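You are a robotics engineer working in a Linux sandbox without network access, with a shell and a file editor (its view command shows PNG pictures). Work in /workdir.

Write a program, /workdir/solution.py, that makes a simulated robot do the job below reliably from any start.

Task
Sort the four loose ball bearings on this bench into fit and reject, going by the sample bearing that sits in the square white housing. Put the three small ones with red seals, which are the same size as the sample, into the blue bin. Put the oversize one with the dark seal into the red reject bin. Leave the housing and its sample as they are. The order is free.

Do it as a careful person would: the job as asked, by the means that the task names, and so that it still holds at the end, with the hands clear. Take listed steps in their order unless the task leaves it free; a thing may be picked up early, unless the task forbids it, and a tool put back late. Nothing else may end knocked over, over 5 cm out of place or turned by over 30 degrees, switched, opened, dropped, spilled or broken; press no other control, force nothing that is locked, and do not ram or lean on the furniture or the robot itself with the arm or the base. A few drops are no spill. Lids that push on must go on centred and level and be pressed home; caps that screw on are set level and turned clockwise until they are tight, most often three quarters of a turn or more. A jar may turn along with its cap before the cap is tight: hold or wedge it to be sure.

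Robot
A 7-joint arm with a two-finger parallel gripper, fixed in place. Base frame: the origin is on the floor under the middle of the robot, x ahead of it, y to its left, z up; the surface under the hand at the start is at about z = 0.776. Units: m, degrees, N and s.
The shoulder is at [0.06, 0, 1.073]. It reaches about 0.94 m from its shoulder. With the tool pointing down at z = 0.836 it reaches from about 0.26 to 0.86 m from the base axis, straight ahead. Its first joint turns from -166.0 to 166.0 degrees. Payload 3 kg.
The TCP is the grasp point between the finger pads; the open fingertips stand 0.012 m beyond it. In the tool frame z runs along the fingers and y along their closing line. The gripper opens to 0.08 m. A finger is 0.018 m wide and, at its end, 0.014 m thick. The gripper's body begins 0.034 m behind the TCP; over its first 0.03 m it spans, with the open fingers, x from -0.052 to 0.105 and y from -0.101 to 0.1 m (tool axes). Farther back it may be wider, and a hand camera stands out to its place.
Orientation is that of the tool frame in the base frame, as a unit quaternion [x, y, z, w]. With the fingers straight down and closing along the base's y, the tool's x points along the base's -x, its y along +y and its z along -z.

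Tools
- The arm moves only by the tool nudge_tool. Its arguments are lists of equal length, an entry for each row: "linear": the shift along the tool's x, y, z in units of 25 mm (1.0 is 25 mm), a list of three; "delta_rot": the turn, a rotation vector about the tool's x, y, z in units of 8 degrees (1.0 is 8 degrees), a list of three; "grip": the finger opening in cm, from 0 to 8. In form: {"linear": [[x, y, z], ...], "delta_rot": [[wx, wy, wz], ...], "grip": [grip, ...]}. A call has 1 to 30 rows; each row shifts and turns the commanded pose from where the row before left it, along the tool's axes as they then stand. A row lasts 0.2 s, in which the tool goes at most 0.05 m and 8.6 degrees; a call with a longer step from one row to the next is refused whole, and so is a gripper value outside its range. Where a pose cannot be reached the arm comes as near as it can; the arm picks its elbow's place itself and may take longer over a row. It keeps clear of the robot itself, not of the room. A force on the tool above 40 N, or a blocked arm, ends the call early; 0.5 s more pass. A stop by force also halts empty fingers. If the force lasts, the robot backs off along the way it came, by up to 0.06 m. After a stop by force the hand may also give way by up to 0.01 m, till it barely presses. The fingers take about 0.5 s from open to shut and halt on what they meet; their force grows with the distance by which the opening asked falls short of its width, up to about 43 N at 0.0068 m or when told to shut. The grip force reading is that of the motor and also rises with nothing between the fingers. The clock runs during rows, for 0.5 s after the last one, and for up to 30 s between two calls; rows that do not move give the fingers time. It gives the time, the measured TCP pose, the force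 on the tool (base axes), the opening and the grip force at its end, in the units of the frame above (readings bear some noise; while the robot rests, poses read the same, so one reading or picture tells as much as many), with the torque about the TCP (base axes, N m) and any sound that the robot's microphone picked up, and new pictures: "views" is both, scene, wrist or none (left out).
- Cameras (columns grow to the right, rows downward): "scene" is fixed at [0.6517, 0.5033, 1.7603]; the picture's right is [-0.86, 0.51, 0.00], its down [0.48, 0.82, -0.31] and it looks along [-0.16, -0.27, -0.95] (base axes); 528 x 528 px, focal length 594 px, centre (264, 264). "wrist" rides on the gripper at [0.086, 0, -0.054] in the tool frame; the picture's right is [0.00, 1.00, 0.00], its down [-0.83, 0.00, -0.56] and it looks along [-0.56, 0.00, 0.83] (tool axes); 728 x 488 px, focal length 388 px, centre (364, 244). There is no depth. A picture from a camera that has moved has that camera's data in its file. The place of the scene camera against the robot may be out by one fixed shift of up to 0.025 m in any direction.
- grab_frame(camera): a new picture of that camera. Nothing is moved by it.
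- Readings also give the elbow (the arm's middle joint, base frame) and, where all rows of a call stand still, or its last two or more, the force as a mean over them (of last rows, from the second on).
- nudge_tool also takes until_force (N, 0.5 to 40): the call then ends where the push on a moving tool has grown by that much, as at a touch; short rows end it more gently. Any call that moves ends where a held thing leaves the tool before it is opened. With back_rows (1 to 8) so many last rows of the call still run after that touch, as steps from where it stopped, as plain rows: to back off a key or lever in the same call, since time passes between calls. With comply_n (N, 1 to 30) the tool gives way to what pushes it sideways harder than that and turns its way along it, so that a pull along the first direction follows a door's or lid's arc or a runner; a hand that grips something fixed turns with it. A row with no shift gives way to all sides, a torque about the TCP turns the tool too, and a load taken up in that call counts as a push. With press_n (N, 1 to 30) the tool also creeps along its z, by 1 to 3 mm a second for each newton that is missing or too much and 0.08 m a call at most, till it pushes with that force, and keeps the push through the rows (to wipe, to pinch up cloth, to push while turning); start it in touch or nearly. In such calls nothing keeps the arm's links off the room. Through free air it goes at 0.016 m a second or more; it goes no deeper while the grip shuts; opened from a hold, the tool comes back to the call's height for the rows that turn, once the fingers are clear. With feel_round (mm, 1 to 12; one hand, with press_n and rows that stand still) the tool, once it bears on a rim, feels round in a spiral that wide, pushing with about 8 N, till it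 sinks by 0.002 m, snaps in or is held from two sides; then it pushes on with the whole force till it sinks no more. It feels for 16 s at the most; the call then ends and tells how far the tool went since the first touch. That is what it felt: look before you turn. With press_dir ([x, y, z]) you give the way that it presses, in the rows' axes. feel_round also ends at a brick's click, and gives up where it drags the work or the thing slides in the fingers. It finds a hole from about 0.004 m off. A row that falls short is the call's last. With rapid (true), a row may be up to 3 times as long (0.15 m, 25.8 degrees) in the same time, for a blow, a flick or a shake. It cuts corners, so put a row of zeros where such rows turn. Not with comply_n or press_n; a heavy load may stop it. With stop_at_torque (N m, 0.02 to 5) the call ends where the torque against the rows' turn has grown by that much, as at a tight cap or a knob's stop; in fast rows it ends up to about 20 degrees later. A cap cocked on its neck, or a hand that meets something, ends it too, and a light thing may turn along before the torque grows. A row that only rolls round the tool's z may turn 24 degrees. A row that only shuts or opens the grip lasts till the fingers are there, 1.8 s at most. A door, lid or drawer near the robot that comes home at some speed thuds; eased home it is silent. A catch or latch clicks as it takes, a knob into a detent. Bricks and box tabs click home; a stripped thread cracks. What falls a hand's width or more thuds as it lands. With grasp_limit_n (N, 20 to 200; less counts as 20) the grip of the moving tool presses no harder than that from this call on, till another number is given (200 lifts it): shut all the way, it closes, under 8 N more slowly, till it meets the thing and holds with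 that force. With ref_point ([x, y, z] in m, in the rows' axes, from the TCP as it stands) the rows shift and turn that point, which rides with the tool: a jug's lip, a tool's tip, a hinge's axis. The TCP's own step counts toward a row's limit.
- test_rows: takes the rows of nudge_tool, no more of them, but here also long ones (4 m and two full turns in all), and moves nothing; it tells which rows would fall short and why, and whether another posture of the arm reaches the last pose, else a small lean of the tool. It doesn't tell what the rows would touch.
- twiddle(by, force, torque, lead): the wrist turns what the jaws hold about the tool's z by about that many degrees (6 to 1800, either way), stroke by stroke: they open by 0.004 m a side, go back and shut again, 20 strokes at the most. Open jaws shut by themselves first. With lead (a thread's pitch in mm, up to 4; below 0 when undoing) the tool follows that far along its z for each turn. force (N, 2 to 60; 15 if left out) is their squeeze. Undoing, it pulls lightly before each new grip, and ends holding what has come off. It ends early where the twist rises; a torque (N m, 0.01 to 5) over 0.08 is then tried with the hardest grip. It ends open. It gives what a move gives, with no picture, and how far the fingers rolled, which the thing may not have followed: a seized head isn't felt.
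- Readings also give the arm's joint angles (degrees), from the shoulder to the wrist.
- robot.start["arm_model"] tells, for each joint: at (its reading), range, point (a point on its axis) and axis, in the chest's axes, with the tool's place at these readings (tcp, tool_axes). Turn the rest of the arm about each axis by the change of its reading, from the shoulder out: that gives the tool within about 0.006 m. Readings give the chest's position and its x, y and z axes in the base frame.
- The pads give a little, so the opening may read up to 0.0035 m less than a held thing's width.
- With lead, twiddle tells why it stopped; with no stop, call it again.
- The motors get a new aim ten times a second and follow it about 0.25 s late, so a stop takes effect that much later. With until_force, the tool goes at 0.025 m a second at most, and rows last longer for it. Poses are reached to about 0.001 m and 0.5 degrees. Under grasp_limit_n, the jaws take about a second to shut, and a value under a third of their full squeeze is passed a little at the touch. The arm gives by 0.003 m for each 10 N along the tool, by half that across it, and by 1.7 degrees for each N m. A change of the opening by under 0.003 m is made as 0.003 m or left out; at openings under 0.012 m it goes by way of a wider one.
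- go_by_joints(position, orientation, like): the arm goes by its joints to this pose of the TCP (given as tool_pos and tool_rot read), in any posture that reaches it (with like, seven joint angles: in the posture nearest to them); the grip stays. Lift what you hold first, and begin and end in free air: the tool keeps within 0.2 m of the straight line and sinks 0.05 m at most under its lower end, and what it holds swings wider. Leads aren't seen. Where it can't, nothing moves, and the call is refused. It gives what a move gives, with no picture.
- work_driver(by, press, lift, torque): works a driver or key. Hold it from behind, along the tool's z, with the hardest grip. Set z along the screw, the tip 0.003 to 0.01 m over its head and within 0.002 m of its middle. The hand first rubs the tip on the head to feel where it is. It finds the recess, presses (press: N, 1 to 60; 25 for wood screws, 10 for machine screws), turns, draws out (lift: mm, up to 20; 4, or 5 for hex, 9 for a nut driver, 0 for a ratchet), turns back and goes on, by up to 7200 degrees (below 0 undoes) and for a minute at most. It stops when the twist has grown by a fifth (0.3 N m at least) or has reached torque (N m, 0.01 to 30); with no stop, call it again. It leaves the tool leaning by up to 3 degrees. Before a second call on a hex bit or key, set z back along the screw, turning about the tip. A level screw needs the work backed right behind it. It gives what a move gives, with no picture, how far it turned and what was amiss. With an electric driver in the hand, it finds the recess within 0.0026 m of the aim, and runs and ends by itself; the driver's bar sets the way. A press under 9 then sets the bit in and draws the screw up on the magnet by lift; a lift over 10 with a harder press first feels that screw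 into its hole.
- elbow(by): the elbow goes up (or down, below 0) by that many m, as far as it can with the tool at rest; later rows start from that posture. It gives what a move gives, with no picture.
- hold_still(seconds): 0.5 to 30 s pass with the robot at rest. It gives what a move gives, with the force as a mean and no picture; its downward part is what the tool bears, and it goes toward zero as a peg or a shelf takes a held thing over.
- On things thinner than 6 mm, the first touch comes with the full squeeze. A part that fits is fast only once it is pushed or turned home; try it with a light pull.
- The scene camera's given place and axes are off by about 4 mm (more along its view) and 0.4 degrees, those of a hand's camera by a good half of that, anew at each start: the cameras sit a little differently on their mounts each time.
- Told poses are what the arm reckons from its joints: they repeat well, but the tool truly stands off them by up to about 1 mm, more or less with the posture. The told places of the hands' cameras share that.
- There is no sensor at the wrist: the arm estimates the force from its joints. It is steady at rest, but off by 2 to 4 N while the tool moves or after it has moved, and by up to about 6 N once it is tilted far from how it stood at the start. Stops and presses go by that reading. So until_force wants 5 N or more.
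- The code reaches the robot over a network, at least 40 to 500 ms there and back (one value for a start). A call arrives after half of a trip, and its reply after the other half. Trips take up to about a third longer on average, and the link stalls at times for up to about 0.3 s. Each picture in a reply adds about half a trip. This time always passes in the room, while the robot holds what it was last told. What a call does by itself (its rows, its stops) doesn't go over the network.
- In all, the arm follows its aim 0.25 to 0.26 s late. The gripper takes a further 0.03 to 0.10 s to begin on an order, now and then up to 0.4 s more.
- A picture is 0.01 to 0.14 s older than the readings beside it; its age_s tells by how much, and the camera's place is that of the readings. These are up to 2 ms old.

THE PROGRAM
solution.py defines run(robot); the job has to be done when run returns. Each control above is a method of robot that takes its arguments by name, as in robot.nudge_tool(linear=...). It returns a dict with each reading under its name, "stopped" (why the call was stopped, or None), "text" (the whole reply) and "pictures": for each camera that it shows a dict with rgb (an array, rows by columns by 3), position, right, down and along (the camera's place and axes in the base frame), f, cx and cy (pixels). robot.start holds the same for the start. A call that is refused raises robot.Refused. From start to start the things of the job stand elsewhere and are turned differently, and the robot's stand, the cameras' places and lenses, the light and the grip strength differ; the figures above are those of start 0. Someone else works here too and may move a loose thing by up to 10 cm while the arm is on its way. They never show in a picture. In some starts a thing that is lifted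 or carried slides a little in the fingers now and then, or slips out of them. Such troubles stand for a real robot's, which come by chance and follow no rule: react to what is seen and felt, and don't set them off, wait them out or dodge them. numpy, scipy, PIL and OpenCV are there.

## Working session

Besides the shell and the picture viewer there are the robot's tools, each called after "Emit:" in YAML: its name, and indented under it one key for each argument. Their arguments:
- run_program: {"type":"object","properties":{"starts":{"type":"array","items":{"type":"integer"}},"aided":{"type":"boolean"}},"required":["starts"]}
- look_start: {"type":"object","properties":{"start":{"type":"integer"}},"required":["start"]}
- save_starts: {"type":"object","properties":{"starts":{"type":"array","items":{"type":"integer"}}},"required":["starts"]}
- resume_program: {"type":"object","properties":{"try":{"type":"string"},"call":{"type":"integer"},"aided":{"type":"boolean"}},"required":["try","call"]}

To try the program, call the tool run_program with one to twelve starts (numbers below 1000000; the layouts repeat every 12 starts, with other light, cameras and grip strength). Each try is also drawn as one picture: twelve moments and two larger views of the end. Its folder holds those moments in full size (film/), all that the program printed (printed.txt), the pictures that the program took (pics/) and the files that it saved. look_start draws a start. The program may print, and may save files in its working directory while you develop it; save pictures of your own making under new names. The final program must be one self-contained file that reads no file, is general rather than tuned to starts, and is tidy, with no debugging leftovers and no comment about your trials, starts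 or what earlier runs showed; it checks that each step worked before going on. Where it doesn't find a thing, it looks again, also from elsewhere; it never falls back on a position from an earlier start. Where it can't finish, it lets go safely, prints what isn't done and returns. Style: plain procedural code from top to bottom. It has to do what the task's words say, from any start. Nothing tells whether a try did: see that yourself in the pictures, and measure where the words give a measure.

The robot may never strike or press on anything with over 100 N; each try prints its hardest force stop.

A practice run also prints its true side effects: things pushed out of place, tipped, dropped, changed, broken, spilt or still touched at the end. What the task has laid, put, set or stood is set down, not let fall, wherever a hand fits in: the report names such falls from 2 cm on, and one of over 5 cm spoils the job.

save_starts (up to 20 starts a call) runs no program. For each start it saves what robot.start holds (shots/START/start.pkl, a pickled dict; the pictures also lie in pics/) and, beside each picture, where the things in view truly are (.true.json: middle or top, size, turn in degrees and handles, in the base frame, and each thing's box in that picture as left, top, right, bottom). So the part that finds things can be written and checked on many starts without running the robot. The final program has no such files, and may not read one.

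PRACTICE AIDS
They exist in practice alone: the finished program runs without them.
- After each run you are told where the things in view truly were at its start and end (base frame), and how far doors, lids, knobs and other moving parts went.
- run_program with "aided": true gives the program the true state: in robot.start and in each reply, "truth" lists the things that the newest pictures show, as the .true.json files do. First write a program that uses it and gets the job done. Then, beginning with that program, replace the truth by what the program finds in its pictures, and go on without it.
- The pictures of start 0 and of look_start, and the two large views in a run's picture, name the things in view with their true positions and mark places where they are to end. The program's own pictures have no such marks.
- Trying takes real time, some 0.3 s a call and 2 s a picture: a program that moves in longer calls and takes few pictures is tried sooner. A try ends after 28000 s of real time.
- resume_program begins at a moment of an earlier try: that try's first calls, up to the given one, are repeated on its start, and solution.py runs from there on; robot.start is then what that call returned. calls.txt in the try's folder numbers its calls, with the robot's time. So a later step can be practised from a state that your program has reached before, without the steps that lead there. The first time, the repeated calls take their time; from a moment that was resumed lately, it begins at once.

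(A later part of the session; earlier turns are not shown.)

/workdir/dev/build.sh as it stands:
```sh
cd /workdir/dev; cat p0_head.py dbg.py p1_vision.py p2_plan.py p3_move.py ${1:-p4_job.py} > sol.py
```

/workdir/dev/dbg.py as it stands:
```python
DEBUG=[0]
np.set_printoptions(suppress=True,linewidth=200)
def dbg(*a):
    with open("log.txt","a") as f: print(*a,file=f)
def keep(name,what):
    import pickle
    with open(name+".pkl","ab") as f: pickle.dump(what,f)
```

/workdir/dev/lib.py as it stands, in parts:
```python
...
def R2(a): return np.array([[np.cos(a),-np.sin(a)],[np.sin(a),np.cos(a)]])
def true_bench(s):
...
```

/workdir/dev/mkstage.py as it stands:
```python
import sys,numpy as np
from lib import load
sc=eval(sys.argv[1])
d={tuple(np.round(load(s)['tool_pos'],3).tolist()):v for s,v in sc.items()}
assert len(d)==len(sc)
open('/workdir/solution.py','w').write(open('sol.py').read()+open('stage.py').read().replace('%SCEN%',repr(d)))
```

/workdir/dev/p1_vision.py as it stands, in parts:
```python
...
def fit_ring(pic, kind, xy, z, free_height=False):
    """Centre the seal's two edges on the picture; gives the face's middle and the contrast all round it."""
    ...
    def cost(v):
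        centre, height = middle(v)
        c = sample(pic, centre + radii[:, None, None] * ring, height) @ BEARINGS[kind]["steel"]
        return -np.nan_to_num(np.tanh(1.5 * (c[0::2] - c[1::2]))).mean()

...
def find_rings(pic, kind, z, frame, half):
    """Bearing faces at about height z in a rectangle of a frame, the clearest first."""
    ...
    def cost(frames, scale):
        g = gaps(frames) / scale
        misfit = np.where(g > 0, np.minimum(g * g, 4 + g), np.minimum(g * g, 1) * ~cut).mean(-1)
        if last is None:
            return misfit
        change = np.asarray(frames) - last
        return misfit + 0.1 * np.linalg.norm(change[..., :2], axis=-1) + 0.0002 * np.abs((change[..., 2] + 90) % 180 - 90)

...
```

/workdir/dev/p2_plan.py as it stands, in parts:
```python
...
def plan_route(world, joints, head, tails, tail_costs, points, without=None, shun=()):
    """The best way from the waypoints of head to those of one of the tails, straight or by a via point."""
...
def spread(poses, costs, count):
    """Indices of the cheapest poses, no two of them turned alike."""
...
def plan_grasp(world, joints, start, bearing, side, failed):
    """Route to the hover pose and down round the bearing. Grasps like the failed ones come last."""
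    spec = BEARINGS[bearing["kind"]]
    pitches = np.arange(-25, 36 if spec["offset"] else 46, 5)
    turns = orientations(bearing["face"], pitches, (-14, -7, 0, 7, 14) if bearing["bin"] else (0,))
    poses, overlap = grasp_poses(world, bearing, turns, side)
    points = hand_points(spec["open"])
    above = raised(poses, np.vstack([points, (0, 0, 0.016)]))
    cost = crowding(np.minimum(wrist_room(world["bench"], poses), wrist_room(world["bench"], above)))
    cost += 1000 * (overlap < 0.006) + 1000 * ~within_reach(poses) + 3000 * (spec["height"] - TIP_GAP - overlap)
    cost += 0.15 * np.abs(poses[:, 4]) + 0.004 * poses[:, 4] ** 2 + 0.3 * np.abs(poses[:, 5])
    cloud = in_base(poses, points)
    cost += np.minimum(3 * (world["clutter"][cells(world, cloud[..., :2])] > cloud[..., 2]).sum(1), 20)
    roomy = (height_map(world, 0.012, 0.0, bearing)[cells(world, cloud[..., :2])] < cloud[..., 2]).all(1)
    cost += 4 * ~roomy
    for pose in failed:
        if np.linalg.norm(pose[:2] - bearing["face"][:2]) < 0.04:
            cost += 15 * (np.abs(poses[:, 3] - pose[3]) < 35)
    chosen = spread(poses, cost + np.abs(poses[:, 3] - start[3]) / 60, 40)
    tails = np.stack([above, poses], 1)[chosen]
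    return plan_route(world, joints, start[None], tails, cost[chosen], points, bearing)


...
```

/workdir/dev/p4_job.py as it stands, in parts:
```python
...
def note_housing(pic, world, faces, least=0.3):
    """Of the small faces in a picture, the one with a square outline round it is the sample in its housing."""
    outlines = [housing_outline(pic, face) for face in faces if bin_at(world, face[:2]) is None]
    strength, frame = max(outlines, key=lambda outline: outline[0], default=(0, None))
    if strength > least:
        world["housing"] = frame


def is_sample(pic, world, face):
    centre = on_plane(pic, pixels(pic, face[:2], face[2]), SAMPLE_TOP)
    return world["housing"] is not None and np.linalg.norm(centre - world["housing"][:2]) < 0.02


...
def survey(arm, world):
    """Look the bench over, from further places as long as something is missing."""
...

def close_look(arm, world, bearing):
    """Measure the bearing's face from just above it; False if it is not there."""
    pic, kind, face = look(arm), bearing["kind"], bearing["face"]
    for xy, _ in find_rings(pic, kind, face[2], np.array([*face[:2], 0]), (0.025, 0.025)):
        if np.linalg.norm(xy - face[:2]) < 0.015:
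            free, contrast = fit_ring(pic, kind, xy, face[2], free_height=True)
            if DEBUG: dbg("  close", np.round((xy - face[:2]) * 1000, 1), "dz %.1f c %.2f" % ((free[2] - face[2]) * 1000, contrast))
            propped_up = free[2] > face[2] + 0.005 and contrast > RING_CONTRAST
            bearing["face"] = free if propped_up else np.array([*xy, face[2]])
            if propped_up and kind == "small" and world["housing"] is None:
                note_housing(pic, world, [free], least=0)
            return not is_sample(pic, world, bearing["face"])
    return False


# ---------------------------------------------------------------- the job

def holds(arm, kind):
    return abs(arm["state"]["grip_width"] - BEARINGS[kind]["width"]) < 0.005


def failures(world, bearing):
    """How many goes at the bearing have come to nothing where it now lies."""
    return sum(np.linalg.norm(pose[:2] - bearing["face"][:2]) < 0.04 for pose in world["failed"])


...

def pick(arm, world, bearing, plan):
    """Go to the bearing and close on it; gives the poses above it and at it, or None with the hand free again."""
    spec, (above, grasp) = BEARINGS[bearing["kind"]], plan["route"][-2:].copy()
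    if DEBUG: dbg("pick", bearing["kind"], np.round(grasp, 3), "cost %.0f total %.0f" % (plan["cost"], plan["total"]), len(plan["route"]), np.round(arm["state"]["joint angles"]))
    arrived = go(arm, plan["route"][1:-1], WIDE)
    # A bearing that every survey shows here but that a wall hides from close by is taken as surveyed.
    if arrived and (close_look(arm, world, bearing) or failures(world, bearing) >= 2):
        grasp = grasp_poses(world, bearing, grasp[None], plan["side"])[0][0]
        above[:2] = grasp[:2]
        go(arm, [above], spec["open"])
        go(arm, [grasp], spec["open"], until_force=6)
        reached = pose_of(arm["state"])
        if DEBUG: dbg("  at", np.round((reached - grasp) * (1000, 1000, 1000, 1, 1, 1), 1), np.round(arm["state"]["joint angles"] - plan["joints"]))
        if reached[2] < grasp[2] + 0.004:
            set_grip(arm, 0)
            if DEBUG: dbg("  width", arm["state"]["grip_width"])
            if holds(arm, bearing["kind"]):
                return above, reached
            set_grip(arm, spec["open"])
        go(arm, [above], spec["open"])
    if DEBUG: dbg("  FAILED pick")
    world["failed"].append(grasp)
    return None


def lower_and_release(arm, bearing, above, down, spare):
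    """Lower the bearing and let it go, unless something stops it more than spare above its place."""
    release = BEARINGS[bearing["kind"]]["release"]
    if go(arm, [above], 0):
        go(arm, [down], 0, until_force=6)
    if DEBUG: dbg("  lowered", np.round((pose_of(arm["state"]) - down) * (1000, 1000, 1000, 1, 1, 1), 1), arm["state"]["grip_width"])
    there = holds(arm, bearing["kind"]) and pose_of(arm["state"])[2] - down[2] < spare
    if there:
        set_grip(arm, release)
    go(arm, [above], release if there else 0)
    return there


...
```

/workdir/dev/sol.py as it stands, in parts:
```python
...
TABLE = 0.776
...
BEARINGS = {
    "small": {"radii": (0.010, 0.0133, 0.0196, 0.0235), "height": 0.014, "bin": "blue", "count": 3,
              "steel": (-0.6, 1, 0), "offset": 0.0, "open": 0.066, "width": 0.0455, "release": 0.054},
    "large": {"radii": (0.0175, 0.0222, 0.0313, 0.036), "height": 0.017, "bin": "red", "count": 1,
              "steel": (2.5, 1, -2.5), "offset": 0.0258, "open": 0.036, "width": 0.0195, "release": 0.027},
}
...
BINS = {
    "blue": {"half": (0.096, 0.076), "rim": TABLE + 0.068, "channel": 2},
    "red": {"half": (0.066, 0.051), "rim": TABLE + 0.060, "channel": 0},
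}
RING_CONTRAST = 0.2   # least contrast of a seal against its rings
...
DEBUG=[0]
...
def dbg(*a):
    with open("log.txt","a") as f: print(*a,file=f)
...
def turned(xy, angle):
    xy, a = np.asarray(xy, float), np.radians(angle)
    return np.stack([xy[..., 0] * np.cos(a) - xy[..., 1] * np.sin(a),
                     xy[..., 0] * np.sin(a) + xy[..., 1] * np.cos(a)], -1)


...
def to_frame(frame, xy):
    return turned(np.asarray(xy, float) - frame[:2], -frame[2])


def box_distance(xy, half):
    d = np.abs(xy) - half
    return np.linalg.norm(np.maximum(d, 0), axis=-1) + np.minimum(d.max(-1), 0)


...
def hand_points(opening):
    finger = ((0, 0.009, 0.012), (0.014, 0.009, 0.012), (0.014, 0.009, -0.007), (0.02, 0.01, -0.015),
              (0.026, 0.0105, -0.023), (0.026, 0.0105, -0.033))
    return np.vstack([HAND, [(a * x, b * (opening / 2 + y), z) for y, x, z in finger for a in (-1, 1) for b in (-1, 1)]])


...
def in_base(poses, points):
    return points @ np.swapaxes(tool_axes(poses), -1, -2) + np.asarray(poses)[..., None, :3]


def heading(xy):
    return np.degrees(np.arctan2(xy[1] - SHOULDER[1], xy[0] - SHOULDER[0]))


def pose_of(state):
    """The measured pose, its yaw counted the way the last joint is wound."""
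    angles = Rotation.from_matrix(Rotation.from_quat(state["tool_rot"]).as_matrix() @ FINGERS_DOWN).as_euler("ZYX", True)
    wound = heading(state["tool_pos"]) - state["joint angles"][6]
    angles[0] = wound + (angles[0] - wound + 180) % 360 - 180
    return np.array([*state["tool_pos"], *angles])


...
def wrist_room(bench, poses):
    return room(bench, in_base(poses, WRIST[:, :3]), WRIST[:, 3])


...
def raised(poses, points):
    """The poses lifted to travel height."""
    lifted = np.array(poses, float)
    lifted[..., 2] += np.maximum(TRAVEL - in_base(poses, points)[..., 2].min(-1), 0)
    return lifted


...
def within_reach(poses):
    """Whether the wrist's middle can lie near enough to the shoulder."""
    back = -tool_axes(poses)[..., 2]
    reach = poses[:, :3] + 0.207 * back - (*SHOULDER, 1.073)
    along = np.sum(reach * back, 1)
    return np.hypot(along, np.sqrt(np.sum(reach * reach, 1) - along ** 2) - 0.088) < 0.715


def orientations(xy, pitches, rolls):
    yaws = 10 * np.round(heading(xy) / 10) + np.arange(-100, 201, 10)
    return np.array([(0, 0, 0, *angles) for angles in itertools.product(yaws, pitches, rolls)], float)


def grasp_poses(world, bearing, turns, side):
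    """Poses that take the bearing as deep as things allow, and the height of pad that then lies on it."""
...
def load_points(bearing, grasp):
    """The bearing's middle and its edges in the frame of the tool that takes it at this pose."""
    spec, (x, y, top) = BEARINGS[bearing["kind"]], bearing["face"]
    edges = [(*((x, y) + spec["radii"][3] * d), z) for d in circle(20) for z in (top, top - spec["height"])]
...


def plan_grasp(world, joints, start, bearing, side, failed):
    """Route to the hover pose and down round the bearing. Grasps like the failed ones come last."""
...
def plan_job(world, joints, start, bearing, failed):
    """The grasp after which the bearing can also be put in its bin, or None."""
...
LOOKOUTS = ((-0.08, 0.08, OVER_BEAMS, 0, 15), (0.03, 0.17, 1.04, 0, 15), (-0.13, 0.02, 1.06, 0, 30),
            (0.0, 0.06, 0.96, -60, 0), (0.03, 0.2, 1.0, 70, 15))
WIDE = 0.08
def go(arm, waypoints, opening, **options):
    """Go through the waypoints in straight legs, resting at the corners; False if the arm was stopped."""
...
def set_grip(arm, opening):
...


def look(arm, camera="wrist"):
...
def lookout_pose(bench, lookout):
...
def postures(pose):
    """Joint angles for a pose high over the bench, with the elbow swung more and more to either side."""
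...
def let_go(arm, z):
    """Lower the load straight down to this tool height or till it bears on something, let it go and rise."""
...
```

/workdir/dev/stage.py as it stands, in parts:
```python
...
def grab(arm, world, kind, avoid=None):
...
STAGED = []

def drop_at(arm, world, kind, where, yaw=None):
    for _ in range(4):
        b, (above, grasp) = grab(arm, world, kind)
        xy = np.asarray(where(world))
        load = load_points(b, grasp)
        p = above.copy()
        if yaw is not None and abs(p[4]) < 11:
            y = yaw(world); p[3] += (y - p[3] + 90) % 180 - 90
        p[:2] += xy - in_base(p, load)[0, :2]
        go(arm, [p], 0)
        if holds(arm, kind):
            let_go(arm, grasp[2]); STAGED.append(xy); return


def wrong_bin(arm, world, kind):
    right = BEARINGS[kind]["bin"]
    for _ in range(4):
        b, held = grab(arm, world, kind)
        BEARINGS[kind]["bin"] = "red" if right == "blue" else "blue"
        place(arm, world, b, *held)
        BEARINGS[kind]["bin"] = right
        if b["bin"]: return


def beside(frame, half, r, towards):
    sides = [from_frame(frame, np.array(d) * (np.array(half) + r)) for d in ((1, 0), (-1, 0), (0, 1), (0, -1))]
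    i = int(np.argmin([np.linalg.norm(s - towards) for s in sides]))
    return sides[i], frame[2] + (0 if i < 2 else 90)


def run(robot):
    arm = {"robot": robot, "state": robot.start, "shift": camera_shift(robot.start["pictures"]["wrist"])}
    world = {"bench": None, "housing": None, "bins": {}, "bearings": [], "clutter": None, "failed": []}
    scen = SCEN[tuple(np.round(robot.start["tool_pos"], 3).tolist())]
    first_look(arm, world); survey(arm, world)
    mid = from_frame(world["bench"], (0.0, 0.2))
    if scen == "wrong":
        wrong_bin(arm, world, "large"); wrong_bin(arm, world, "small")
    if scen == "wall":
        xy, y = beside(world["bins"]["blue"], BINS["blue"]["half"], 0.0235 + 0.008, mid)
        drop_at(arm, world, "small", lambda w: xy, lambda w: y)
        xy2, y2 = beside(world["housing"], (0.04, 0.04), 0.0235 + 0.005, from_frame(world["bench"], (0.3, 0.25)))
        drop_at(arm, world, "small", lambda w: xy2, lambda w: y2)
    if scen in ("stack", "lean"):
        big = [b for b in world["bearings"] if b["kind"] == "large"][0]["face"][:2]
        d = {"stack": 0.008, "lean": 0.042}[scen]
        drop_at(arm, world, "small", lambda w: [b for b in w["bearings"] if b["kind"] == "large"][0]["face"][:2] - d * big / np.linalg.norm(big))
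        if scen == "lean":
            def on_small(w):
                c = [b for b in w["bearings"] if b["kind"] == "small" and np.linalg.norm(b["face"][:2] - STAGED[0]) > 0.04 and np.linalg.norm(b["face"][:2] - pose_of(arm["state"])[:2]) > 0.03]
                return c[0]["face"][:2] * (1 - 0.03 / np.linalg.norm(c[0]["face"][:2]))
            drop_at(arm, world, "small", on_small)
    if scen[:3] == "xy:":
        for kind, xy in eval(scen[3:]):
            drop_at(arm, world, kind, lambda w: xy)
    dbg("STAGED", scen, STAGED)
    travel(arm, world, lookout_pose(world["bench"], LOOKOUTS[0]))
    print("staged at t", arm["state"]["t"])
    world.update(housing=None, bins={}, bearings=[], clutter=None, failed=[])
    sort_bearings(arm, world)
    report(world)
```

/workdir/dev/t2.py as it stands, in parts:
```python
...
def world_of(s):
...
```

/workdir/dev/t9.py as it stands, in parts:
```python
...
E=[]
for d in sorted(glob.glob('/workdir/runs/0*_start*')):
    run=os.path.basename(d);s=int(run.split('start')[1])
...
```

```bash
cd /workdir/runs; for s in 0 8 9 5; do echo == $s; grep -v "^survey\|^  width 0.04\|^  bin \[" 013_start$s/log.txt | cut -c1-175 | awk -v s=$s '{ if (s!=0 || p) print; if ($1=="STAGED") p=1 }' | head -48; done
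```

```text
== 0
  no plan {'kind': 'large', 'face': array([0.40659266, 0.27449191, 0.796     ]), 'bin': 'blue'} [ 37.   6. -18.  82.   7. 106.  21.]
  no plan {'kind': 'small', 'face': array([0.50480347, 0.0518956 , 0.793     ]), 'bin': 'red'} [ 37.   6. -18.  82.   7. 106.  21.]
pick small [ 0.687  0.387  0.791 10.     0.     0.   ] cost 2 total 18 3 [ 37.   6. -18.  82.   7. 106.  21.]
  close [-1.  -0.6] dz 0.7 c 1.00
  at [-0.2 -0.6  0.6  0.3  0.1  0.1] [ 2. -0. -2.  0.  3.  0. -2.]
  place [ 0.471  0.289  0.812 10.     0.     0.   ] cost 15 fall 18 3
  lowered [ 0.4  0.1  0.1  0.1 -0.2  0.2] 0.0461
  no plan {'kind': 'large', 'face': array([0.40651205, 0.27432591, 0.796     ]), 'bin': 'blue'} [ 40.   6. -21.  83.   7. 106.  21.]
  no plan {'kind': 'small', 'face': array([0.50488598, 0.05185381, 0.793     ]), 'bin': 'red'} [ 40.   6. -21.  83.   7. 106.  21.]
pick small [  0.72    0.457   0.793  90.    -15.      0.   ] cost 6 total 43 3 [ 40.   6. -21.  83.   7. 106.  21.]
  close [-1.8 -0.4] dz 1.9 c 1.07
  at [ 0.4 -0.8 -0.1  0.   0.3 -0.1] [ 3. -0. -4.  1.  5.  0. -2.]
  STOP t167.4 stopped in row 3: the held thing left the tool; the commanded pose is now t [0.7184, 0.4563, 0.8816] [0.3, 0.1, 0.7]
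  no plan {'kind': 'large', 'face': array([0.40621396, 0.27407704, 0.796     ]), 'bin': 'blue'} [ 42.   6. -23.  84.   7. 105.  21.]
  no plan {'kind': 'small', 'face': array([0.50444917, 0.05164022, 0.793     ]), 'bin': 'red'} [ 42.   6. -23.  84.   7. 105.  21.]
pick small [  0.702   0.454   0.793 110.    -15.      0.   ] cost 6 total 27 3 [ 42.   6. -23.  84.   7. 105.  21.]
  close [-1.3  0.1] dz 1.5 c 1.00
  at [-0.5  0.3  0.4  0.2 -0.4  0.1] [ 1. -0. -1.  1.  2. -0. -1.]
  width 0.0
  FAILED pick
  no plan {'kind': 'large', 'face': array([0.40631468, 0.27430372, 0.796     ]), 'bin': 'blue'} [ 43.   7. -24.  82.   8. 106.  20.]
  no plan {'kind': 'small', 'face': array([0.50466992, 0.05167435, 0.793     ]), 'bin': 'red'} [ 43.   7. -24.  82.   8. 106.  20.]
pick small [  0.778   0.417   0.793  20.    -15.      0.   ] cost 5 total 47 3 [ 43.   7. -24.  82.   8. 106.  20.]
  close [-1.1 -0.2] dz 1.6 c 1.10
  at [-0.1 -0.3 -0.4 -0.2  0.2 -0.1] [ 0. -0. -0.  1.  0. -0.  0.]
  place [  0.347   0.3     0.827 -20.     12.      6.   ] cost 44 fall 32 4
  lowered [ 0.1 -0.5 -0.1  0.1 -0.1 -0.1] 0.0454
  no plan {'kind': 'large', 'face': array([0.40644724, 0.2742805 , 0.796     ]), 'bin': 'blue'} [ 46.   6. -27.  83.   8. 105.  20.]
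  no plan {'kind': 'small', 'face': array([0.50477652, 0.05187653, 0.793     ]), 'bin': 'red'} [ 46.   6. -27.  83.   8. 105.  20.]
== 8
pick small [ 0.483  0.445  0.792 10.    -5.     0.   ] cost 3 total 10 3 [ 66.   2. -16.  87.   2. 106.   6.]
  close [-0.1 -3.2] dz 2.9 c 0.44
  at [ 0.3  0.5 -0.5  0.2 -0.1 -0.1] [ 1.  0. -2.  0.  2. -0. -2.]
  STOP t33.6 stopped in row 4: the force on the tool changed by as much as was asked; th [0.5436, 0.6525, 0.809] [-0.7, 0.3, 0.8]
STAGED stack [array([0.54243943, 0.65222897])]
  STOP t37.5 stopped in row 2: the force on the tool passed its limit at 61 N (the readi [0.5401, 0.6477, 0.886] [1.5, 1.3, -3.3]
  STOP t38.7 stopped in row 3: the force on the tool passed its limit at 40 N (the readi [0.5225, 0.6346, 0.8912] [1.7, -1.0, 2.0]
pick small [ 0.394  0.599  0.791 40.     0.     0.   ] cost 2 total 8 3 [ 54.   2.  -3.  87.   2. 105.   6.]
  close [ 0. -2.] dz 1.8 c 1.29
  at [-0.3 -1.   0.1 -0.2  0.2 -0.3] [ 1. -0. -1.  1.  1.  0. -0.]
  place [ 0.24   0.351  0.8   80.     0.    10.   ] cost 6 fall 7 3
  lowered [ 0.2  0.6  0.4 -0.4  0.  -0.1] 0.045
pick small [  0.334   0.697   0.792 140.    -10.      0.   ] cost 4 total 14 3 [ 40.   2.  11.  87.   1. 105.   7.]
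  close [-1.8 -4.7] dz 3.7 c 1.22
  at [-0.4  0.4  0.   0.1  0.2  0.3] [ 0. -1. -1.  2.  1. -1. -1.]
  place [  0.304   0.338   0.803 100.      0.    -10.   ] cost 9 fall 8 3
  lowered [ 0.1 -0.1 -0.4 -0.1 -0.   0.1] 0.0455
pick small [  0.551   0.668   0.793 210.     20.      0.   ] cost 10 total 23 5 [ 33.   2.  19.  87.   1. 105.   7.]
  FAILED pick
pick small [  0.55    0.668   0.793 210.     20.      0.   ] cost 25 total 38 5 [ 45.   2.   6.  87.   1. 106.   7.]
  FAILED pick
pick small [  0.551   0.668   0.794   0.    -25.      0.   ] cost 29 total 43 4 [ 57.   3.  -6.  86.   2. 106.   6.]
  STOP t277.1 stopped in row 3: the force on the tool changed by as much as was asked; th [0.5504, 0.6685, 0.8228] [0.5, 0.7, 1.0]
  at [-0.2  0.3 29.1 -0.2  0.   0.2] [ 1. -4. -2.  3.  2.  1. -1.]
  FAILED pick
pick small [  0.55    0.668   0.794 170.     25.      0.   ] cost 35 total 52 5 [ 53.   2.  -2.  87.   2. 105.   6.]
  STOP t334.2 stopped in row 3: the force on the tool changed by as much as was asked; th [0.5496, 0.6684, 0.823] [0.4, 0.7, 1.2]
  at [-0.7  0.3 29.3  0.2  0.  -0.1] [ 0. -5. -1.  5.  1. -0. -0.]
  FAILED pick
pick small [  0.55    0.669   0.793 210.     20.      0.   ] cost 40 total 53 5 [ 49.   2.   2.  88.   1. 105.   7.]
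  STOP t403.2 stopped in row 3: the force on the tool changed by as much as was asked; th [0.5511, 0.6703, 0.8092] [0.5, 0.2, -0.6]
  at [ 0.7  1.1 15.8  0.3  0.1 -0.1] [-0. -2.  0.  1.  0.  1. -0.]
  FAILED pick
pick small [  0.551   0.668   0.794   0.    -25.      0.   ] cost 44 total 57 4 [ 59.   2.  -8.  87.   2. 105.   6.]
  STOP t460.5 stopped in row 3: the force on the tool changed by as much as was asked; th [0.5502, 0.6688, 0.8227] [-0.6, 0.5, 0.2]
  at [-0.5  0.7 29.  -0.4  0.  -0.1] [ 1. -3. -2.  2.  2.  1. -1.]
  FAILED pick
== 9
pick small [  0.635  -0.004   0.791 -10.      0.      0.   ] cost 2 total 12 3 [  4.  -2.  -3.  92.   0. 105.   1.]
  close [-0.7 -0.9] dz 1.3 c 0.54
  at [-0.1 -0.3  0.2 -0.1 -0.2  0. ] [-0. -0.  0.  0. -0. -0.  0.]
  STOP t32.6 stopped in row 4: the force on the tool changed by as much as was asked; th [0.7805, 0.0677, 0.8077] [-1.7, -1.1, 1.2]
  STOP t36.3 stopped in row 2: the force on the tool passed its limit at 40 N (the readi [0.7748, 0.0682, 0.8861] [-1.2, 0.2, -0.6]
pick small [ 0.698  0.184  0.791 80.     0.     0.   ] cost 2 total 11 3 [ -0.   1.  -5. 117.  -2.  92.  -5.]
  close [-0.4 -1.4] dz 1.7 c 1.10
  at [-0.9 -0.6  0.   0.   0.1 -0.2] [-0. -0.  0.  0. -1. -0.  0.]
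  STOP t67.3 stopped in row 4: the force on the tool changed by as much as was asked; th [0.7436, 0.2524, 0.8053] [0.2, 0.3, 1.7]
STAGED lean [array([0.77997236, 0.06758259]), array([0.74445725, 0.25265272])]
pick small [  0.777   0.07    0.792 170.     10.      0.   ] cost 10 total 21 5 [  2.  -2.  -1.  92.   0. 105.   1.]
  FAILED pick
pick small [  0.743   0.256   0.792 170.    -10.      0.   ] cost 20 total 31 4 [  0.  -3.   1.  93.   0. 104.   1.]
  FAILED pick
pick large [  0.838   0.092   0.793 -40.    -15.      0.   ] cost 5 total 15 4 [ -3.  -2.   4.  92.   0. 105.   1.]
  close [-0.8 -1.9] dz -1.0 c 0.66
  at [-0.1 -0.4 -0.2  0.1 -0.   0.3] [ 0. -0. -1.  1.  1. -1. -1.]
  width 0.0202
  place [   0.481   -0.2      0.807 -100.      -6.       0.   ] cost 10 fall 11 3
  lowered [-0.1  0.2 -0.9 -0.  -0.3  0.2] 0.0195
pick small [  0.742   0.256   0.793 -10.     20.      0.   ] cost 21 total 33 3 [  4.  -2.  -3.  92.   0. 105.   1.]
  close [-0.1 -6.1] dz 11.6 c 1.28
  at [ 0.  -0.2  0.3  0.1 -0.4  0. ] [-1. -4.  0.  7. -0. -2. -0.]
  width 0.0
  FAILED pick
  posture None 18 [-29.  -3.  29.  92.   1. 105.   0.] [-22.  -2.  23.  92.   1. 105.   1.]
pick small [  0.665   0.224   0.792 100.     -5.      0.   ] cost 8 total 22 4 [-22.  -2.  23.  92.   1. 105.   1.]
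  close [-1.1 -2.3] dz 1.9 c 1.04
  at [-0.3 -0.6 -0.6  0.1 -0.2  0.2] [ 0. -0. -0.  0.  1. -0. -1.]
  place [  0.389  -0.006   0.801 100.      0.     10.   ] cost 8 fall 7 4
  STOP t213.8 stopped in row 3: the held thing left the tool; the commanded pose is now t [0.6575, 0.1708, 0.8833] [-0.7, 1.4, 0.7]
pick small [ 0.676  0.198  0.791 80.     0.     0.   ] cost 2 total 11 3 [-28.  -3.  29.  92.   1. 105.   1.]
  close [-0.9 -2.3] dz 1.6 c 1.15
  at [-0.4 -0.   0.5  0.2  0.1 -0.2] [-1. -0.  1.  1. -1. -0.  0.]
  place [  0.388  -0.021   0.801 100.      0.     10.   ] cost 9 fall 7 3
  lowered [ 0.3 -0.1  0.3  0.2 -0.2 -0.1] 0.0464
pick small [ 0.791  0.069  0.792 90.    10.     0.   ] cost 5 total 14 5 [-86. -16.  76.  92.  13. 106. -10.]
  close [-1.2 -1.6] dz 1.9 c 0.77
  at [ 0.4  0.6  0.1 -0.   0.1 -0.1] [ 1. -1. -2.  1.  2. -1. -1.]
  place [  0.452   0.017   0.803 120.      0.    -10.   ] cost 9 fall 8 3
  lowered [-0.5  1.1 -0.5  0.3 -0.1  0.4] 0.045
pick small [ 0.773  0.263  0.791 90.     0.     0.   ] cost 4 total 18 5 [-124.    4.  128.   93.   -2.  105.    4.]
  close [-1.  -2.6] dz 1.6 c 1.11
  at [-1.  -0.6  0.1  0.4  0.3  0.2] [ 2. -3. -5.  1.  6. -2. -2.]
  place [  0.449  -0.037   0.804  40.      6.    -10.   ] cost 14 fall 10 3
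  lowered [ 0.  -0.2  0.3 -0.2 -0.2  0. ] 0.0462
== 5
pick small [  0.497   0.481   0.793  10.    -20.      0.   ] cost 7 total 14 3 [ 52.   1.  -0.  88.   2. 105.   6.]
  close [ 1.5 -2.1] dz 0.8 c 1.22
  at [-0.5 -0.5  0.3  0.1  0.5  0.2] [ 0. -0. -0.  0.  2. -0. -2.]
  STOP t30.9 stopped in row 3: the force on the tool changed by as much as was asked; th [0.6254, 0.4605, 0.7967] [-0.5, -0.4, 1.9]
STAGED xy:[("small",(0.625,0.46))] [array([0.625, 0.46 ])]
pick small [ 0.439  0.539  0.791 30.     0.     0.   ] cost 2 total 6 3 [ 51.   1.   0.  88.   2. 105.   6.]
  close [ 1.  -2.7] dz 0.1 c 1.35
  at [ 0.6  0.5  0.  -0.3 -0.2 -0.1] [ 3. -0. -3.  0.  3. -0. -2.]
  STOP t56.4 stopped in row 4: the held thing left the tool; the commanded pose is now t [0.4398, 0.5362, 0.8816] [-0.8, 0.0, 0.3]
pick small [ 0.436  0.537  0.791 40.     0.     0.   ] cost 2 total 7 3 [ 51.   2.  -0.  88.   2. 106.   6.]
  close [ 1.1 -1.8] dz 0.8 c 1.34
  at [-0.8  0.  -0.4 -0.  -0.1  0.2] [ 0. -0. -1.  0.  1. -0. -1.]
  place [  0.319   0.313   0.8    40.      0.    -10.   ] cost 4 fall 7 3
  lowered [ 0.1  0.7  0.5 -0.2  0.1  0. ] 0.0464
  no plan {'kind': 'small', 'face': array([0.62641051, 0.46383264, 0.79      ]), 'bin': None} [ 60.   2.  -9.  88.   2. 106.   6.]
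pick small [ 0.405  0.691  0.791 40.     0.     0.   ] cost 2 total 12 3 [ 60.   2.  -9.  88.   2. 106.   6.]
  close [ 1.8 -2.6] dz 1.1 c 0.61
  at [-0.  -0.5  0.3 -0.2 -0.2 -0.2] [ 1. -1. -2.  1.  2. -0. -1.]
  place [ 0.341  0.374  0.802 20.    -6.    10.   ] cost 9 fall 8 3
  STOP t113.0 stopped in row 8: the held thing left the tool; the commanded pose is now t [0.3605, 0.4643, 0.8841] [-0.7, 0.4, 1.0]
pick small [ 0.365  0.517  0.791 30.     0.     0.   ] cost 2 total 11 3 [ 58.   2.  -8.  88.   2. 106.   6.]
  close [ 1.8 -1.9] dz 0.6 c 1.29
  at [ 0.2 -0.6 -0.3  0.3 -0.2 -0.1] [ 2. -0. -2.  0.  2. -0. -2.]
  place [ 0.341  0.374  0.802 20.    -6.    10.   ] cost 9 fall 9 3
  STOP t135.4 stopped in row 5: the held thing left the tool; the commanded pose is now t [0.3407, 0.3734, 0.8862] [-1.0, 0.2, 0.9]
  no plan {'kind': 'small', 'face': array([0.62650863, 0.46376493, 0.79      ]), 'bin': None} [ 55.   2.  -4.  88.   2. 105.   6.]
pick large [  0.57    0.647   0.794 190.     25.      0.   ] cost 13 total 27 5 [ 55.   2.  -4.  88.   2. 105.   6.]
  close [ 1.2 -2.9] dz -1.8 c 0.61
  at [ 0.5  0.1 -0.6 -0.   0.2 -0.1] [ 0. -1. -1.  1.  1. -1. -0.]
  width 0.0218
  place [  0.454   0.139   0.809 190.     12.      0.   ] cost 12 fall 13 5
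  lowered [-0.  -0.2  0.5 -0.1  0.1  0. ] 0.0218
  no plan {'kind': 'small', 'face': array([0.62632381, 0.46378196, 0.79      ]), 'bin': None} [ 40.   2.  10.  88.   1. 105.   6.]
```

```bash
cd /workdir/dev; cat t2.py | head -40; echo ------; cat t4.py
```

```text
from lib import *
import sol,time,sys
np.set_printoptions(suppress=True,linewidth=200)
def world_of(s):
    o,a=true_bench(s);tb=np.array([*(o+R2(a)@[0.075,-0.3]),np.degrees(a)])
    w=dict(bench=tb,housing=np.array([*o,np.degrees(a)]),bins={},bearings=[],clutter=np.zeros((1401,1401),np.float32))
    for t in things(s):
        if 'bin' in t['name']: w['bins']['blue' if 'parts' in t['name'] else 'red']=np.array([*t['centre'][:2],t['yaw']+90])
        if 'ball' in t['name']: w['bearings'].append(dict(kind=t['name'][:5],face=np.array([*t['centre'][:2],t['foot_top_z'][1]]),bin=None))
    return w
def home(w):
    p=np.array([*sol.from_frame(w['bench'],(-0.08,0.08)),1.25,w['bench'][2],15,0])
    h=sol.heading(p);q0=np.array([h,-17,0,129.4,0,67.6,h-p[3]]);F=sol.link_frames(q0[None])[0,7]
    p0=np.array([*F[:3,3],p[3],0,0])
    return p,sol.follow(q0,sol.steps(np.array([[p0,p]])))[0][0,-1]
if __name__=='__main__':
  for s in map(int,sys.argv[1:]):
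    w=world_of(s);p,q=home(w);print('layout',s,np.round(q))
    for b in sorted(w['bearings'],key=lambda b:np.linalg.norm(b['face'][:2]-sol.SHOULDER)):
        t0=time.time();j=sol.plan_job(w,q,p,b,[])
        if j is None: print('  NONE',b);continue
        g=j['route'][-1];pl=j['place'];e=pl['route'][-1]
        print('  %s r%.3f'%(b['kind'],np.linalg.norm(b['face'][:2]-sol.SHOULDER)),j['side'],'grasp',np.round([g[3]-sol.heading(g),*g[4:]]),len(j['route']),'c %.0f/%.0f'%(j['cost'],j['way']),'q4 %.0f'%j['joints'][3],'place',np.round([e[3]-sol.heading(e),*e[4:]]),len(pl['route']),'c %.0f/%.0f fall %.0f'%(pl['cost'],pl['way'],pl['fall']*1000),'%.1fs'%(time.time()-t0))
        c=sol.in_base(e,sol.load_points(b,g))[0];b['face']=np.array([*c[:2],0.779+sol.BEARINGS[b['kind']]['height']]);b['bin']='x'
------
from lib import *
import sol,time,sys
from t2 import world_of
np.set_printoptions(suppress=True,linewidth=200)
for s in map(int,sys.argv[1:]):
    w=world_of(s);p=sol.lookout_pose(w['bench'],sol.LOOKOUTS[0]);print('layout',s)
    for b in sorted(w['bearings'],key=lambda b:np.linalg.norm(b['face'][:2]-sol.SHOULDER)):
      for q in sol.postures(p):
        t0=time.time();j=sol.plan_job(w,q,p,b,[])
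        if j is None: print('  NONE',np.round(q),'%.1fs'%(time.time()-t0));continue
        g=j['route'][-1];pl=j['place'];e=pl['route'][-1]
        print('  %s r%.3f'%(b['kind'],np.linalg.norm(b['face'][:2]-sol.SHOULDER)),np.round(q[:3]),j['side'],'grasp',np.round([g[3]-sol.heading(g),*g[4:]]),len(j['route']),'c %.0f/%.0f'%(j['cost'],j['way']),'q4 %.0f'%j['joints'][3],'place',np.round([e[3]-sol.heading(e),*e[4:]]),len(pl['route']),'c %.0f/%.0f fall %.0f'%(pl['cost'],pl['way'],pl['fall']*1000),'%.1fs'%(time.time()-t0))
        if j['total']<30: break
      c=sol.in_base(e,sol.load_points(b,g))[0];b['face']=np.array([*c[:2],0.779+sol.BEARINGS[b['kind']]['height']]);b['bin']='x'
```

```bash
cd /workdir/dev; cat > moves.py <<'E'
import glob,re,sys,numpy as np
from lib import *
for d in sorted(glob.glob('/workdir/runs/0*_start*')):
    run=d.split('/')[-1]
    if run<'009' or run[:3] in ('013',): continue
    s=int(run.split('start')[1]);o,a=true_bench(s%12)
    try: L=open(d+'/log.txt').read().splitlines()
    except OSError: continue
    prev=None;ev=[];n=0
    for l in L:
        if l.startswith('survey'):
            cur=eval(l[l.index('['):l.index(']')+1])
            if prev is not None:
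                gone=[b for b in prev if not any(np.hypot(b[2]-c[2],b[3]-c[3])<0.012 for c in cur)]
                new=[c for c in cur if not any(np.hypot(b[2]-c[2],b[3]-c[3])<0.012 for b in prev)]
                if 'FAILED' in ev or (gone and not any(e in('slip','lowered') for e in ev)) or len(gone)>1:
                    for g,c in zip(gone,new):
                        v=np.subtract(c[2:],g[2:]);print(run,'pick',n,g[0],'dist %.0f'%(np.hypot(*v)*1000),'bench dir',np.round(R2(-a)@v*1000), 'radial %.0f'%(1000*(np.hypot(*c[2:])-np.hypot(*g[2:]))))
            prev=cur;ev=[]
        elif l.startswith('pick'): n+=1
        elif 'FAILED' in l: ev.append('FAILED')
        elif 'left the tool' in l: ev.append('slip')
        elif 'lowered' in l: ev.append('lowered')
E
python3 moves.py
```

```text
010_start3 pick 1 s dist 72 bench dir [-70.  15.] radial -62
010_start5 pick 2 s dist 82 bench dir [-25.  78.] radial -12
011_start14 pick 4 l dist 26 bench dir [13. 22.] radial 15
011_start14 pick 5 l dist 92 bench dir [-64.  66.] radial -55
011_start15 pick 1 s dist 52 bench dir [-50. -15.] radial -52
011_start18 pick 1 s dist 76 bench dir [74. 15.] radial 75
011_start19 pick 4 l dist 68 bench dir [-20. -65.] radial -25
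011_start20 pick 2 s dist 94 bench dir [93. 13.] radial 93
011_start21 pick 2 s dist 98 bench dir [23. 95.] radial 51
011_start22 pick 4 s dist 67 bench dir [-52.  42.] radial -46
012_start50 pick 1 s dist 59 bench dir [42. 42.] radial 44
012_start60 pick 2 s dist 51 bench dir [-47.  20.] radial -30
012_start66 pick 1 s dist 60 bench dir [28. 53.] radial 35
012_start68 pick 3 s dist 90 bench dir [-15. -88.] radial -39
012_start69 pick 2 s dist 62 bench dir [  3. -62.] radial -10
```

```bash
cd /workdir/dev; cat > t10.py <<'E'
import os
os.environ['OMP_NUM_THREADS']='1';os.environ['OPENBLAS_NUM_THREADS']='1'
from lib import *
import sol as S,time,sys,pickle
from t2 import world_of
cv2.setNumThreads(1)
def moved_cases(s,n):
    rng=np.random.default_rng(s)
    for i in range(4):
        k=0
        while k<n:
            w=world_of(s);w['failed']=[]
            order=sorted(w['bearings'],key=lambda b:np.hypot(*b['face'][:2]));b=order[i]
            w['bearings']=order[i:]
            xy=b['face'][:2]+S.turned([rng.uniform(0.05,0.1),0],rng.uniform(0,360));r=S.BEARINGS[b['kind']]['radii'][3]
            ok=S.box_distance(S.to_frame(w['bench'],xy),S.BENCH_HALF)<-r and S.box_distance(S.to_frame(w['housing'],xy),(0.04,0.04))>r+0.005
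            ok&=all(S.box_distance(S.to_frame(f,xy),S.BINS[m]['half'])>r+0.008 for m,f in w['bins'].items())
            ok&=all(np.linalg.norm(o['face'][:2]-xy)>r+0.005+S.BEARINGS[o['kind']]['radii'][3] for o in w['bearings'] if o is not b)
            if not ok: continue
            k+=1;b['face'][:2]=xy
            yield w,b
def best_plan(w,b):
    p=S.lookout_pose(w['bench'],S.LOOKOUTS[0]);best=None
    for q in S.postures(p):
        j=S.plan_job(w,q,p,b,[])
        if j is not None: return j
if __name__=='__main__':
  for s in map(int,sys.argv[2:]):
    for w,b in moved_cases(s,int(sys.argv[1])):
        t0=time.time();j=best_plan(w,b)
        print(s,b['kind'],*np.round(b['face'][:2],4),'bench',*np.round(S.to_frame(w['bench'],b['face'][:2]),3),'r %.3f'%np.linalg.norm(b['face'][:2]-S.SHOULDER),'NONE' if j is None else 'total %.0f'%j['total'],'%.0fs'%(time.time()-t0),flush=True)
E
(python3 t10.py 8 0 1 2 3 4 5 > mv_a.txt 2>&1 &) ; timeout 570 python3 t10.py 8 6 7 8 9 10 11 > mv_b.txt 2>&1; wc -l mv_?.txt; grep -h NONE mv_?.txt
```

```text
  180 mv_a.txt
  180 mv_b.txt
  360 total
1 small 0.7487 -0.3466 bench 0.199 0.404 r 0.771 NONE 5s
2 large 0.6394 0.5784 bench 0.186 0.027 r 0.819 NONE 0s
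2 small 0.4921 0.8209 bench 0.253 0.302 r 0.928 NONE 0s
2 small 0.4924 0.8195 bench 0.252 0.301 r 0.927 NONE 0s
3 small 0.2742 0.8948 bench 0.252 0.359 r 0.920 NONE 0s
```

```bash
cd /workdir/dev; cp sol.py ../solution.py; pgrep -af t10.py; wc -l mv_?.txt; grep -h NONE mv_?.txt; cat mv_?.txt | awk '$10=="total" && $11>=60' | head -40
```

```text
  192 mv_a.txt
  180 mv_b.txt
  372 total
1 small 0.7487 -0.3466 bench 0.199 0.404 r 0.771 NONE 5s
2 large 0.6394 0.5784 bench 0.186 0.027 r 0.819 NONE 0s
2 small 0.4921 0.8209 bench 0.253 0.302 r 0.928 NONE 0s
2 small 0.4924 0.8195 bench 0.252 0.301 r 0.927 NONE 0s
3 small 0.2742 0.8948 bench 0.252 0.359 r 0.920 NONE 0s
5 large 0.5986 0.5526 bench 0.189 0.038 r 0.772 NONE 0s
1 large 0.5339 -0.5833 bench 0.214 0.085 r 0.752 total 71 7s
1 large 0.4932 -0.5795 bench 0.183 0.059 r 0.723 total 71 7s
1 large 0.5278 -0.5676 bench 0.199 0.092 r 0.736 total 69 11s
```

```bash
cd /workdir/dev; cat > t11.py <<'E'
from t10 import *
import itertools
cases=[(1,'small',0.7487,-0.3466),(2,'large',0.6394,0.5784),(2,'small',0.4921,0.8209),(3,'small',0.2742,0.8948),(5,'large',0.5986,0.5526),(5,'small',0.626,0.4637)]
for s,kind,x,y in cases:
    w=world_of(s);b=dict(kind=kind,face=np.array([x,y,S.TABLE+S.BEARINGS[kind]['height']]),bin=None);w['bearings']=[b]
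    spec=S.BEARINGS[kind]
    for side in (1,-1) if spec['offset'] else (0,):
        turns=S.orientations(b['face'],np.arange(-60,71,5),(-21,-14,-7,0,7,14,21))
        poses,overlap=S.grasp_poses(w,b,turns,side);pts=S.hand_points(spec['open'])
        above=S.raised(poses,np.vstack([pts,(0,0,0.016)]))
        r0,r1=S.wrist_room(w['bench'],poses),S.wrist_room(w['bench'],above)
        ok=(overlap>=0.006)&S.within_reach(poses)&(np.minimum(r0,r1)>0.01)
        ok2=(overlap>=0.006)&S.within_reach(poses)&(r0>0.01)
        f=lambda m:[(int(p[3]-S.heading(p)),int(p[4]),int(p[5])) for p in sorted(poses[m],key=lambda p:abs(p[4])+abs(p[5]))[:5]]
        print(s,kind,side,ok.sum(),f(ok),'| down only',ok2.sum(),f(ok2)[:3])
E
python3 t11.py
```

```text
1 small 0 269 [(-103, 0, 0), (-93, 0, 0), (-83, 0, 0), (-73, 0, 0), (-63, 0, 0)] | down only 294 [(-103, 0, 0), (-93, 0, 0), (-83, 0, 0)]
2 large 1 16 [(95, 40, 0), (105, 40, 0), (115, 40, 0), (125, 40, 0), (136, 40, 0)] | down only 300 [(-46, -25, 0), (-36, -25, 0), (-26, -25, 0)]
2 large -1 16 [(123, 40, 0), (133, 40, 0), (143, 40, 0), (153, 40, 0), (163, 40, 0)] | down only 280 [(-84, -25, 0), (-74, -25, 0), (-64, -25, 0)]
2 small 0 0 [] | down only 0 []
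3 small 0 0 [] | down only 0 []
5 large 1 33 [(83, 40, 0), (94, 40, 0), (104, 40, 0), (114, 40, 0), (125, 40, 0)] | down only 422 [(-85, -25, 0), (-76, -25, 0), (-66, -25, 0)]
5 large -1 37 [(103, 40, 0), (113, 40, 0), (123, 40, 0), (132, 40, 0), (142, 40, 0)] | down only 404 [(-96, -25, 0), (-85, -25, 0), (-75, -25, 0)]
5 small 0 1 [(-79, 45, 0)] | down only 92 [(-59, 25, 0), (-49, 25, 0), (120, -25, 0)]
```

```bash
cd /workdir/dev; cp p2_plan.py p2_plan_v1.py; python3 - <<'E'
s=open('p2_plan.py').read()
s=s.replace('''    pitches = np.arange(-25, 36 if spec["offset"] else 46, 5)
    turns = orientations(bearing["face"], pitches, (-14, -7, 0, 7, 14) if bearing["bin"] else (0,))
''','''    turns = orientations(bearing["face"], np.arange(-25, 46, 5), (-14, -7, 0, 7, 14) if bearing["bin"] else (0,))
''')
s=s.replace('''    chosen = spread(poses, cost + np.abs(poses[:, 3] - start[3]) / 60, 40)
    tails = np.stack([above, poses], 1)[chosen]
    return plan_route(world, joints, start[None], tails, cost[chosen], points, bearing)
''','''    ranked = spread(poses, cost + np.abs(poses[:, 3] - start[3]) / 60, 200)
    for chosen in (ranked[:40], ranked[40:]):
        plan = plan_route(world, joints, start[None], np.stack([above, poses], 1)[chosen], cost[chosen], points, bearing)
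        if plan is not None:
            break
    return plan
''')
open('p2_plan.py','w').write(s)
E
sh build.sh; cat > t12.py <<'E'
from t10 import *
cases=[(1,'small',0.7487,-0.3466),(2,'large',0.6394,0.5784),(5,'large',0.5986,0.5526),(5,'small',0.626,0.4637)]
for s,kind,x,y in cases:
    w=world_of(s);b=dict(kind=kind,face=np.array([x,y,S.TABLE+S.BEARINGS[kind]['height']]),bin=None);w['bearings']=[b]
    p=S.lookout_pose(w['bench'],S.LOOKOUTS[0])
    for q in S.postures(p):
        t0=time.time();j=S.plan_job(w,q,p,b,[])
        print(s,kind,np.round(q),None if j is None else (round(j['total']),np.round(j['route'][-1],2),np.round(j['place']['route'][-1],2),round(j['place']['fall']*1000)),'%.1f'%(time.time()-t0))
        if j is not None and j['total']<60: break
E
python3 t12.py
```

```text
1 small [-55.  -7.   1.  98.  -2. 104. -10.] (38, array([  0.75,  -0.35,   0.79, 170.  ,  35.  ,   0.  ]), array([  0.31,  -0.3 ,   0.81,  50.  ,  24.  , -14.  ]), 9) 13.2
2 large [ 50.  12.  -0.  74.   1. 109.   5.] (50, array([  0.63,   0.56,   0.79, 160.  ,  40.  ,   0.  ]), array([  0.56,   0.22,   0.81, 170.  ,  18.  ,   0.  ]), 15) 9.0
5 large [ 51.   1.  -0.  88.   1. 105.   5.] (51, array([  0.61,   0.58,   0.79, 150.  ,  40.  ,   0.  ]), array([  0.47,   0.13,   0.81, 150.  ,  18.  ,   0.  ]), 15) 7.6
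5 small [ 51.   1.  -0.  88.   1. 105.   5.] None 0.3
5 small [ 81.   2. -31.  88.   2. 105.   5.] None 0.3
5 small [ 21.   2.  30.  88.   1. 105.   6.] None 0.3
5 small [111.   3. -62.  88.   4. 106.   4.] None 0.3
5 small [ -9.   3.  61.  88.  -1. 105.   7.] None 0.3
```

```bash
cd /workdir/dev; python3 - <<'E'
s=open('p4_job.py').read()
a=s.index('def close_look(');b=s.index('# ---------------------------------------------------------------- the job')
s=s[:a]+'''def close_look(arm, world, bearing):
    """Measure the bearing's face from just above it, also if it lies on something; False if it is not there."""
    pic, kind, face = look(arm), bearing["kind"], bearing["face"]
    for lift in (0, 0.008, 0.016):
        for xy, _ in find_rings(pic, kind, face[2] + lift, np.array([*face[:2], 0]), (0.025, 0.025)):
            if np.linalg.norm(xy - face[:2]) > 0.015 + lift:
                continue
            free, contrast = fit_ring(pic, kind, xy, face[2] + lift, free_height=True)
            if DEBUG: dbg("  close", np.round((xy - face[:2]) * 1000, 1), "dz %.1f c %.2f" % ((free[2] - face[2]) * 1000, contrast), lift)
            propped_up = free[2] > face[2] + 0.005 and contrast > RING_CONTRAST
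            if lift and not propped_up:
                continue
            bearing["face"] = free if propped_up else np.array([*xy, face[2]])
            if propped_up and kind == "small" and world["housing"] is None:
                note_housing(pic, world, [free], least=0)
            return not is_sample(pic, world, bearing["face"])
    return False


'''+s[b:]
a=s.index('def pick(');b=s.index('def lower_and_release(')
s=s[:a]+'''def approach(arm, world, bearing, plan):
    """Hover over the bearing and measure it; gives the plan, made anew if the bearing lies off its place, or None."""
    for _ in range(2):
        planned = bearing["face"].copy()
        if plan is None or not go(arm, plan["route"][1:-1], WIDE):
            return None
        if not close_look(arm, world, bearing):
            # A bearing that every survey shows here but that a wall hides from close by is taken as surveyed.
            return plan if failures(world, bearing) >= 2 and world["housing"] is not None else None
        if np.linalg.norm(bearing["face"] - planned) < 0.007:
            return plan
        plan = plan_job(world, arm["state"]["joint angles"], pose_of(arm["state"]), bearing, world["failed"])
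        if DEBUG: dbg("  replan", plan and np.round(plan["route"][-1], 3))
    return None


def pick(arm, world, bearing, plan):
    """Go to the bearing and close on it; gives the poses above it and at it, or None with the hand free again."""
    spec, grasp = BEARINGS[bearing["kind"]], plan["route"][-1]
    if DEBUG: dbg("pick", bearing["kind"], np.round(grasp, 3), "cost %.0f total %.0f" % (plan["cost"], plan["total"]), len(plan["route"]), np.round(arm["state"]["joint angles"]))
    plan = approach(arm, world, bearing, plan)
    if plan is not None:
        grasp = grasp_poses(world, bearing, plan["route"][-1:], plan["side"])[0][0]
        above = np.array([*grasp[:2], *plan["route"][-2][2:]])
        go(arm, [above], spec["open"])
        go(arm, [grasp], spec["open"], until_force=6)
        reached = pose_of(arm["state"])
        if DEBUG: dbg("  at", np.round((reached - grasp) * (1000, 1000, 1000, 1, 1, 1), 1), np.round(arm["state"]["joint angles"] - plan["joints"]))
        if reached[2] < grasp[2] + 0.004:
            set_grip(arm, 0)
            if DEBUG: dbg("  width", arm["state"]["grip_width"])
            if holds(arm, bearing["kind"]):
                return above, reached
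            set_grip(arm, spec["open"])
        go(arm, [above], spec["open"])
    if DEBUG: dbg("  FAILED pick")
    world["failed"].append(grasp)
    return None


'''+s[b:]
open('p4_job.py','w').write(s)

s=open('stage.py').read()
a=s.index('def drop_at(');b=s.index('def wrong_bin(')
s=s[:a]+'''def drop_at(arm, world, kind, where, yaw=None):
    for _ in range(4):
        b, (above, grasp) = grab(arm, world, kind)
        xy = np.asarray(where(world))
        load = load_points(b, grasp)
        ps = np.tile(above, (25, 1)); ps[:, 3] = heading(xy) + np.arange(-60, 181, 10)
        if yaw is not None:
            ps = ps[np.abs((ps[:, 3] - yaw(world) + 90) % 180 - 90) < 6]
        ps[:, :2] += xy - in_base(ps, load)[:, 0, :2]
        ps = ps[within_reach(ps)]
        plan = plan_route(world, arm["state"]["joint angles"], pose_of(arm["state"])[None], ps[:, None], np.zeros(len(ps)), np.vstack([hand_points(0.05), load]), b)
        if plan is None:
            dbg("  staging: no route"); let_go(arm, grasp[2]); return
        go(arm, plan["route"][1:], 0)
        if holds(arm, kind):
            let_go(arm, grasp[2]); STAGED.append(xy); return


def put_under(arm, world, kind, xy):
    """Set a bearing where the planner needs a steep grasp: take it with that pitch and set it down by the plan's pose."""
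    ghost = dict(kind=kind, face=np.array([*xy, TABLE + BEARINGS[kind]["height"]]), bin=None)
    for _ in range(4):
        survey(arm, world)
        b = [b for b in world["bearings"] if b["kind"] == kind][0]
        w2 = dict(world, bearings=[o for o in world["bearings"] if o is not b] + [ghost])
        g = plan_job(w2, arm["state"]["joint angles"], pose_of(arm["state"]), ghost, [])
        want = g["route"][-1]
        global orientations
        old = orientations
        orientations = lambda xy, p, r: old(xy, (want[4],), (0,))
        plan = plan_grasp(world, arm["state"]["joint angles"], pose_of(arm["state"]), b, g["side"], [])
        orientations = old
        held = pick(arm, world, b, dict(plan, side=g["side"], total=0))
        if held:
            go(arm, [held[0]], 0)
            r = plan_route(world, arm["state"]["joint angles"], pose_of(arm["state"])[None], g["route"][None, -2:-1], np.zeros(1), hand_points(0.03), b)
            if holds(arm, kind) and go(arm, r["route"][1:], 0):
                let_go(arm, want[2]); STAGED.append(xy); return


'''+s[b:]
s=s.replace('''    if scen[:3] == "xy:":''','''    if scen[:6] == "under:":
        put_under(arm, world, "large", eval(scen[6:]))
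    if scen[:3] == "xy:":''')
s=s.replace('''    if scen in ("stack", "lean"):''','''    if scen in ("stack2", "lean2"):
        def on_small(w):
            c = [b for b in w["bearings"] if b["kind"] == "small" and np.linalg.norm(b["face"][:2] - pose_of(arm["state"])[:2]) > 0.03]
            xy = min((b["face"][:2] for b in c), key=np.linalg.norm)
            return xy + turned([0.012 if scen == "stack2" else 0.03, 0], heading(xy) + 160)
        drop_at(arm, world, "small", on_small)
    if scen in ("stack", "lean"):''')
open('stage.py','w').write(s)
E
sh build.sh; python3 mkstage.py '{8:"stack",7:"lean",10:"stack2",3:"lean2",5:"under:(0.5986,0.5526)"}'; cd ..; python3 -c "import solution"
```

```text
(no output)
```

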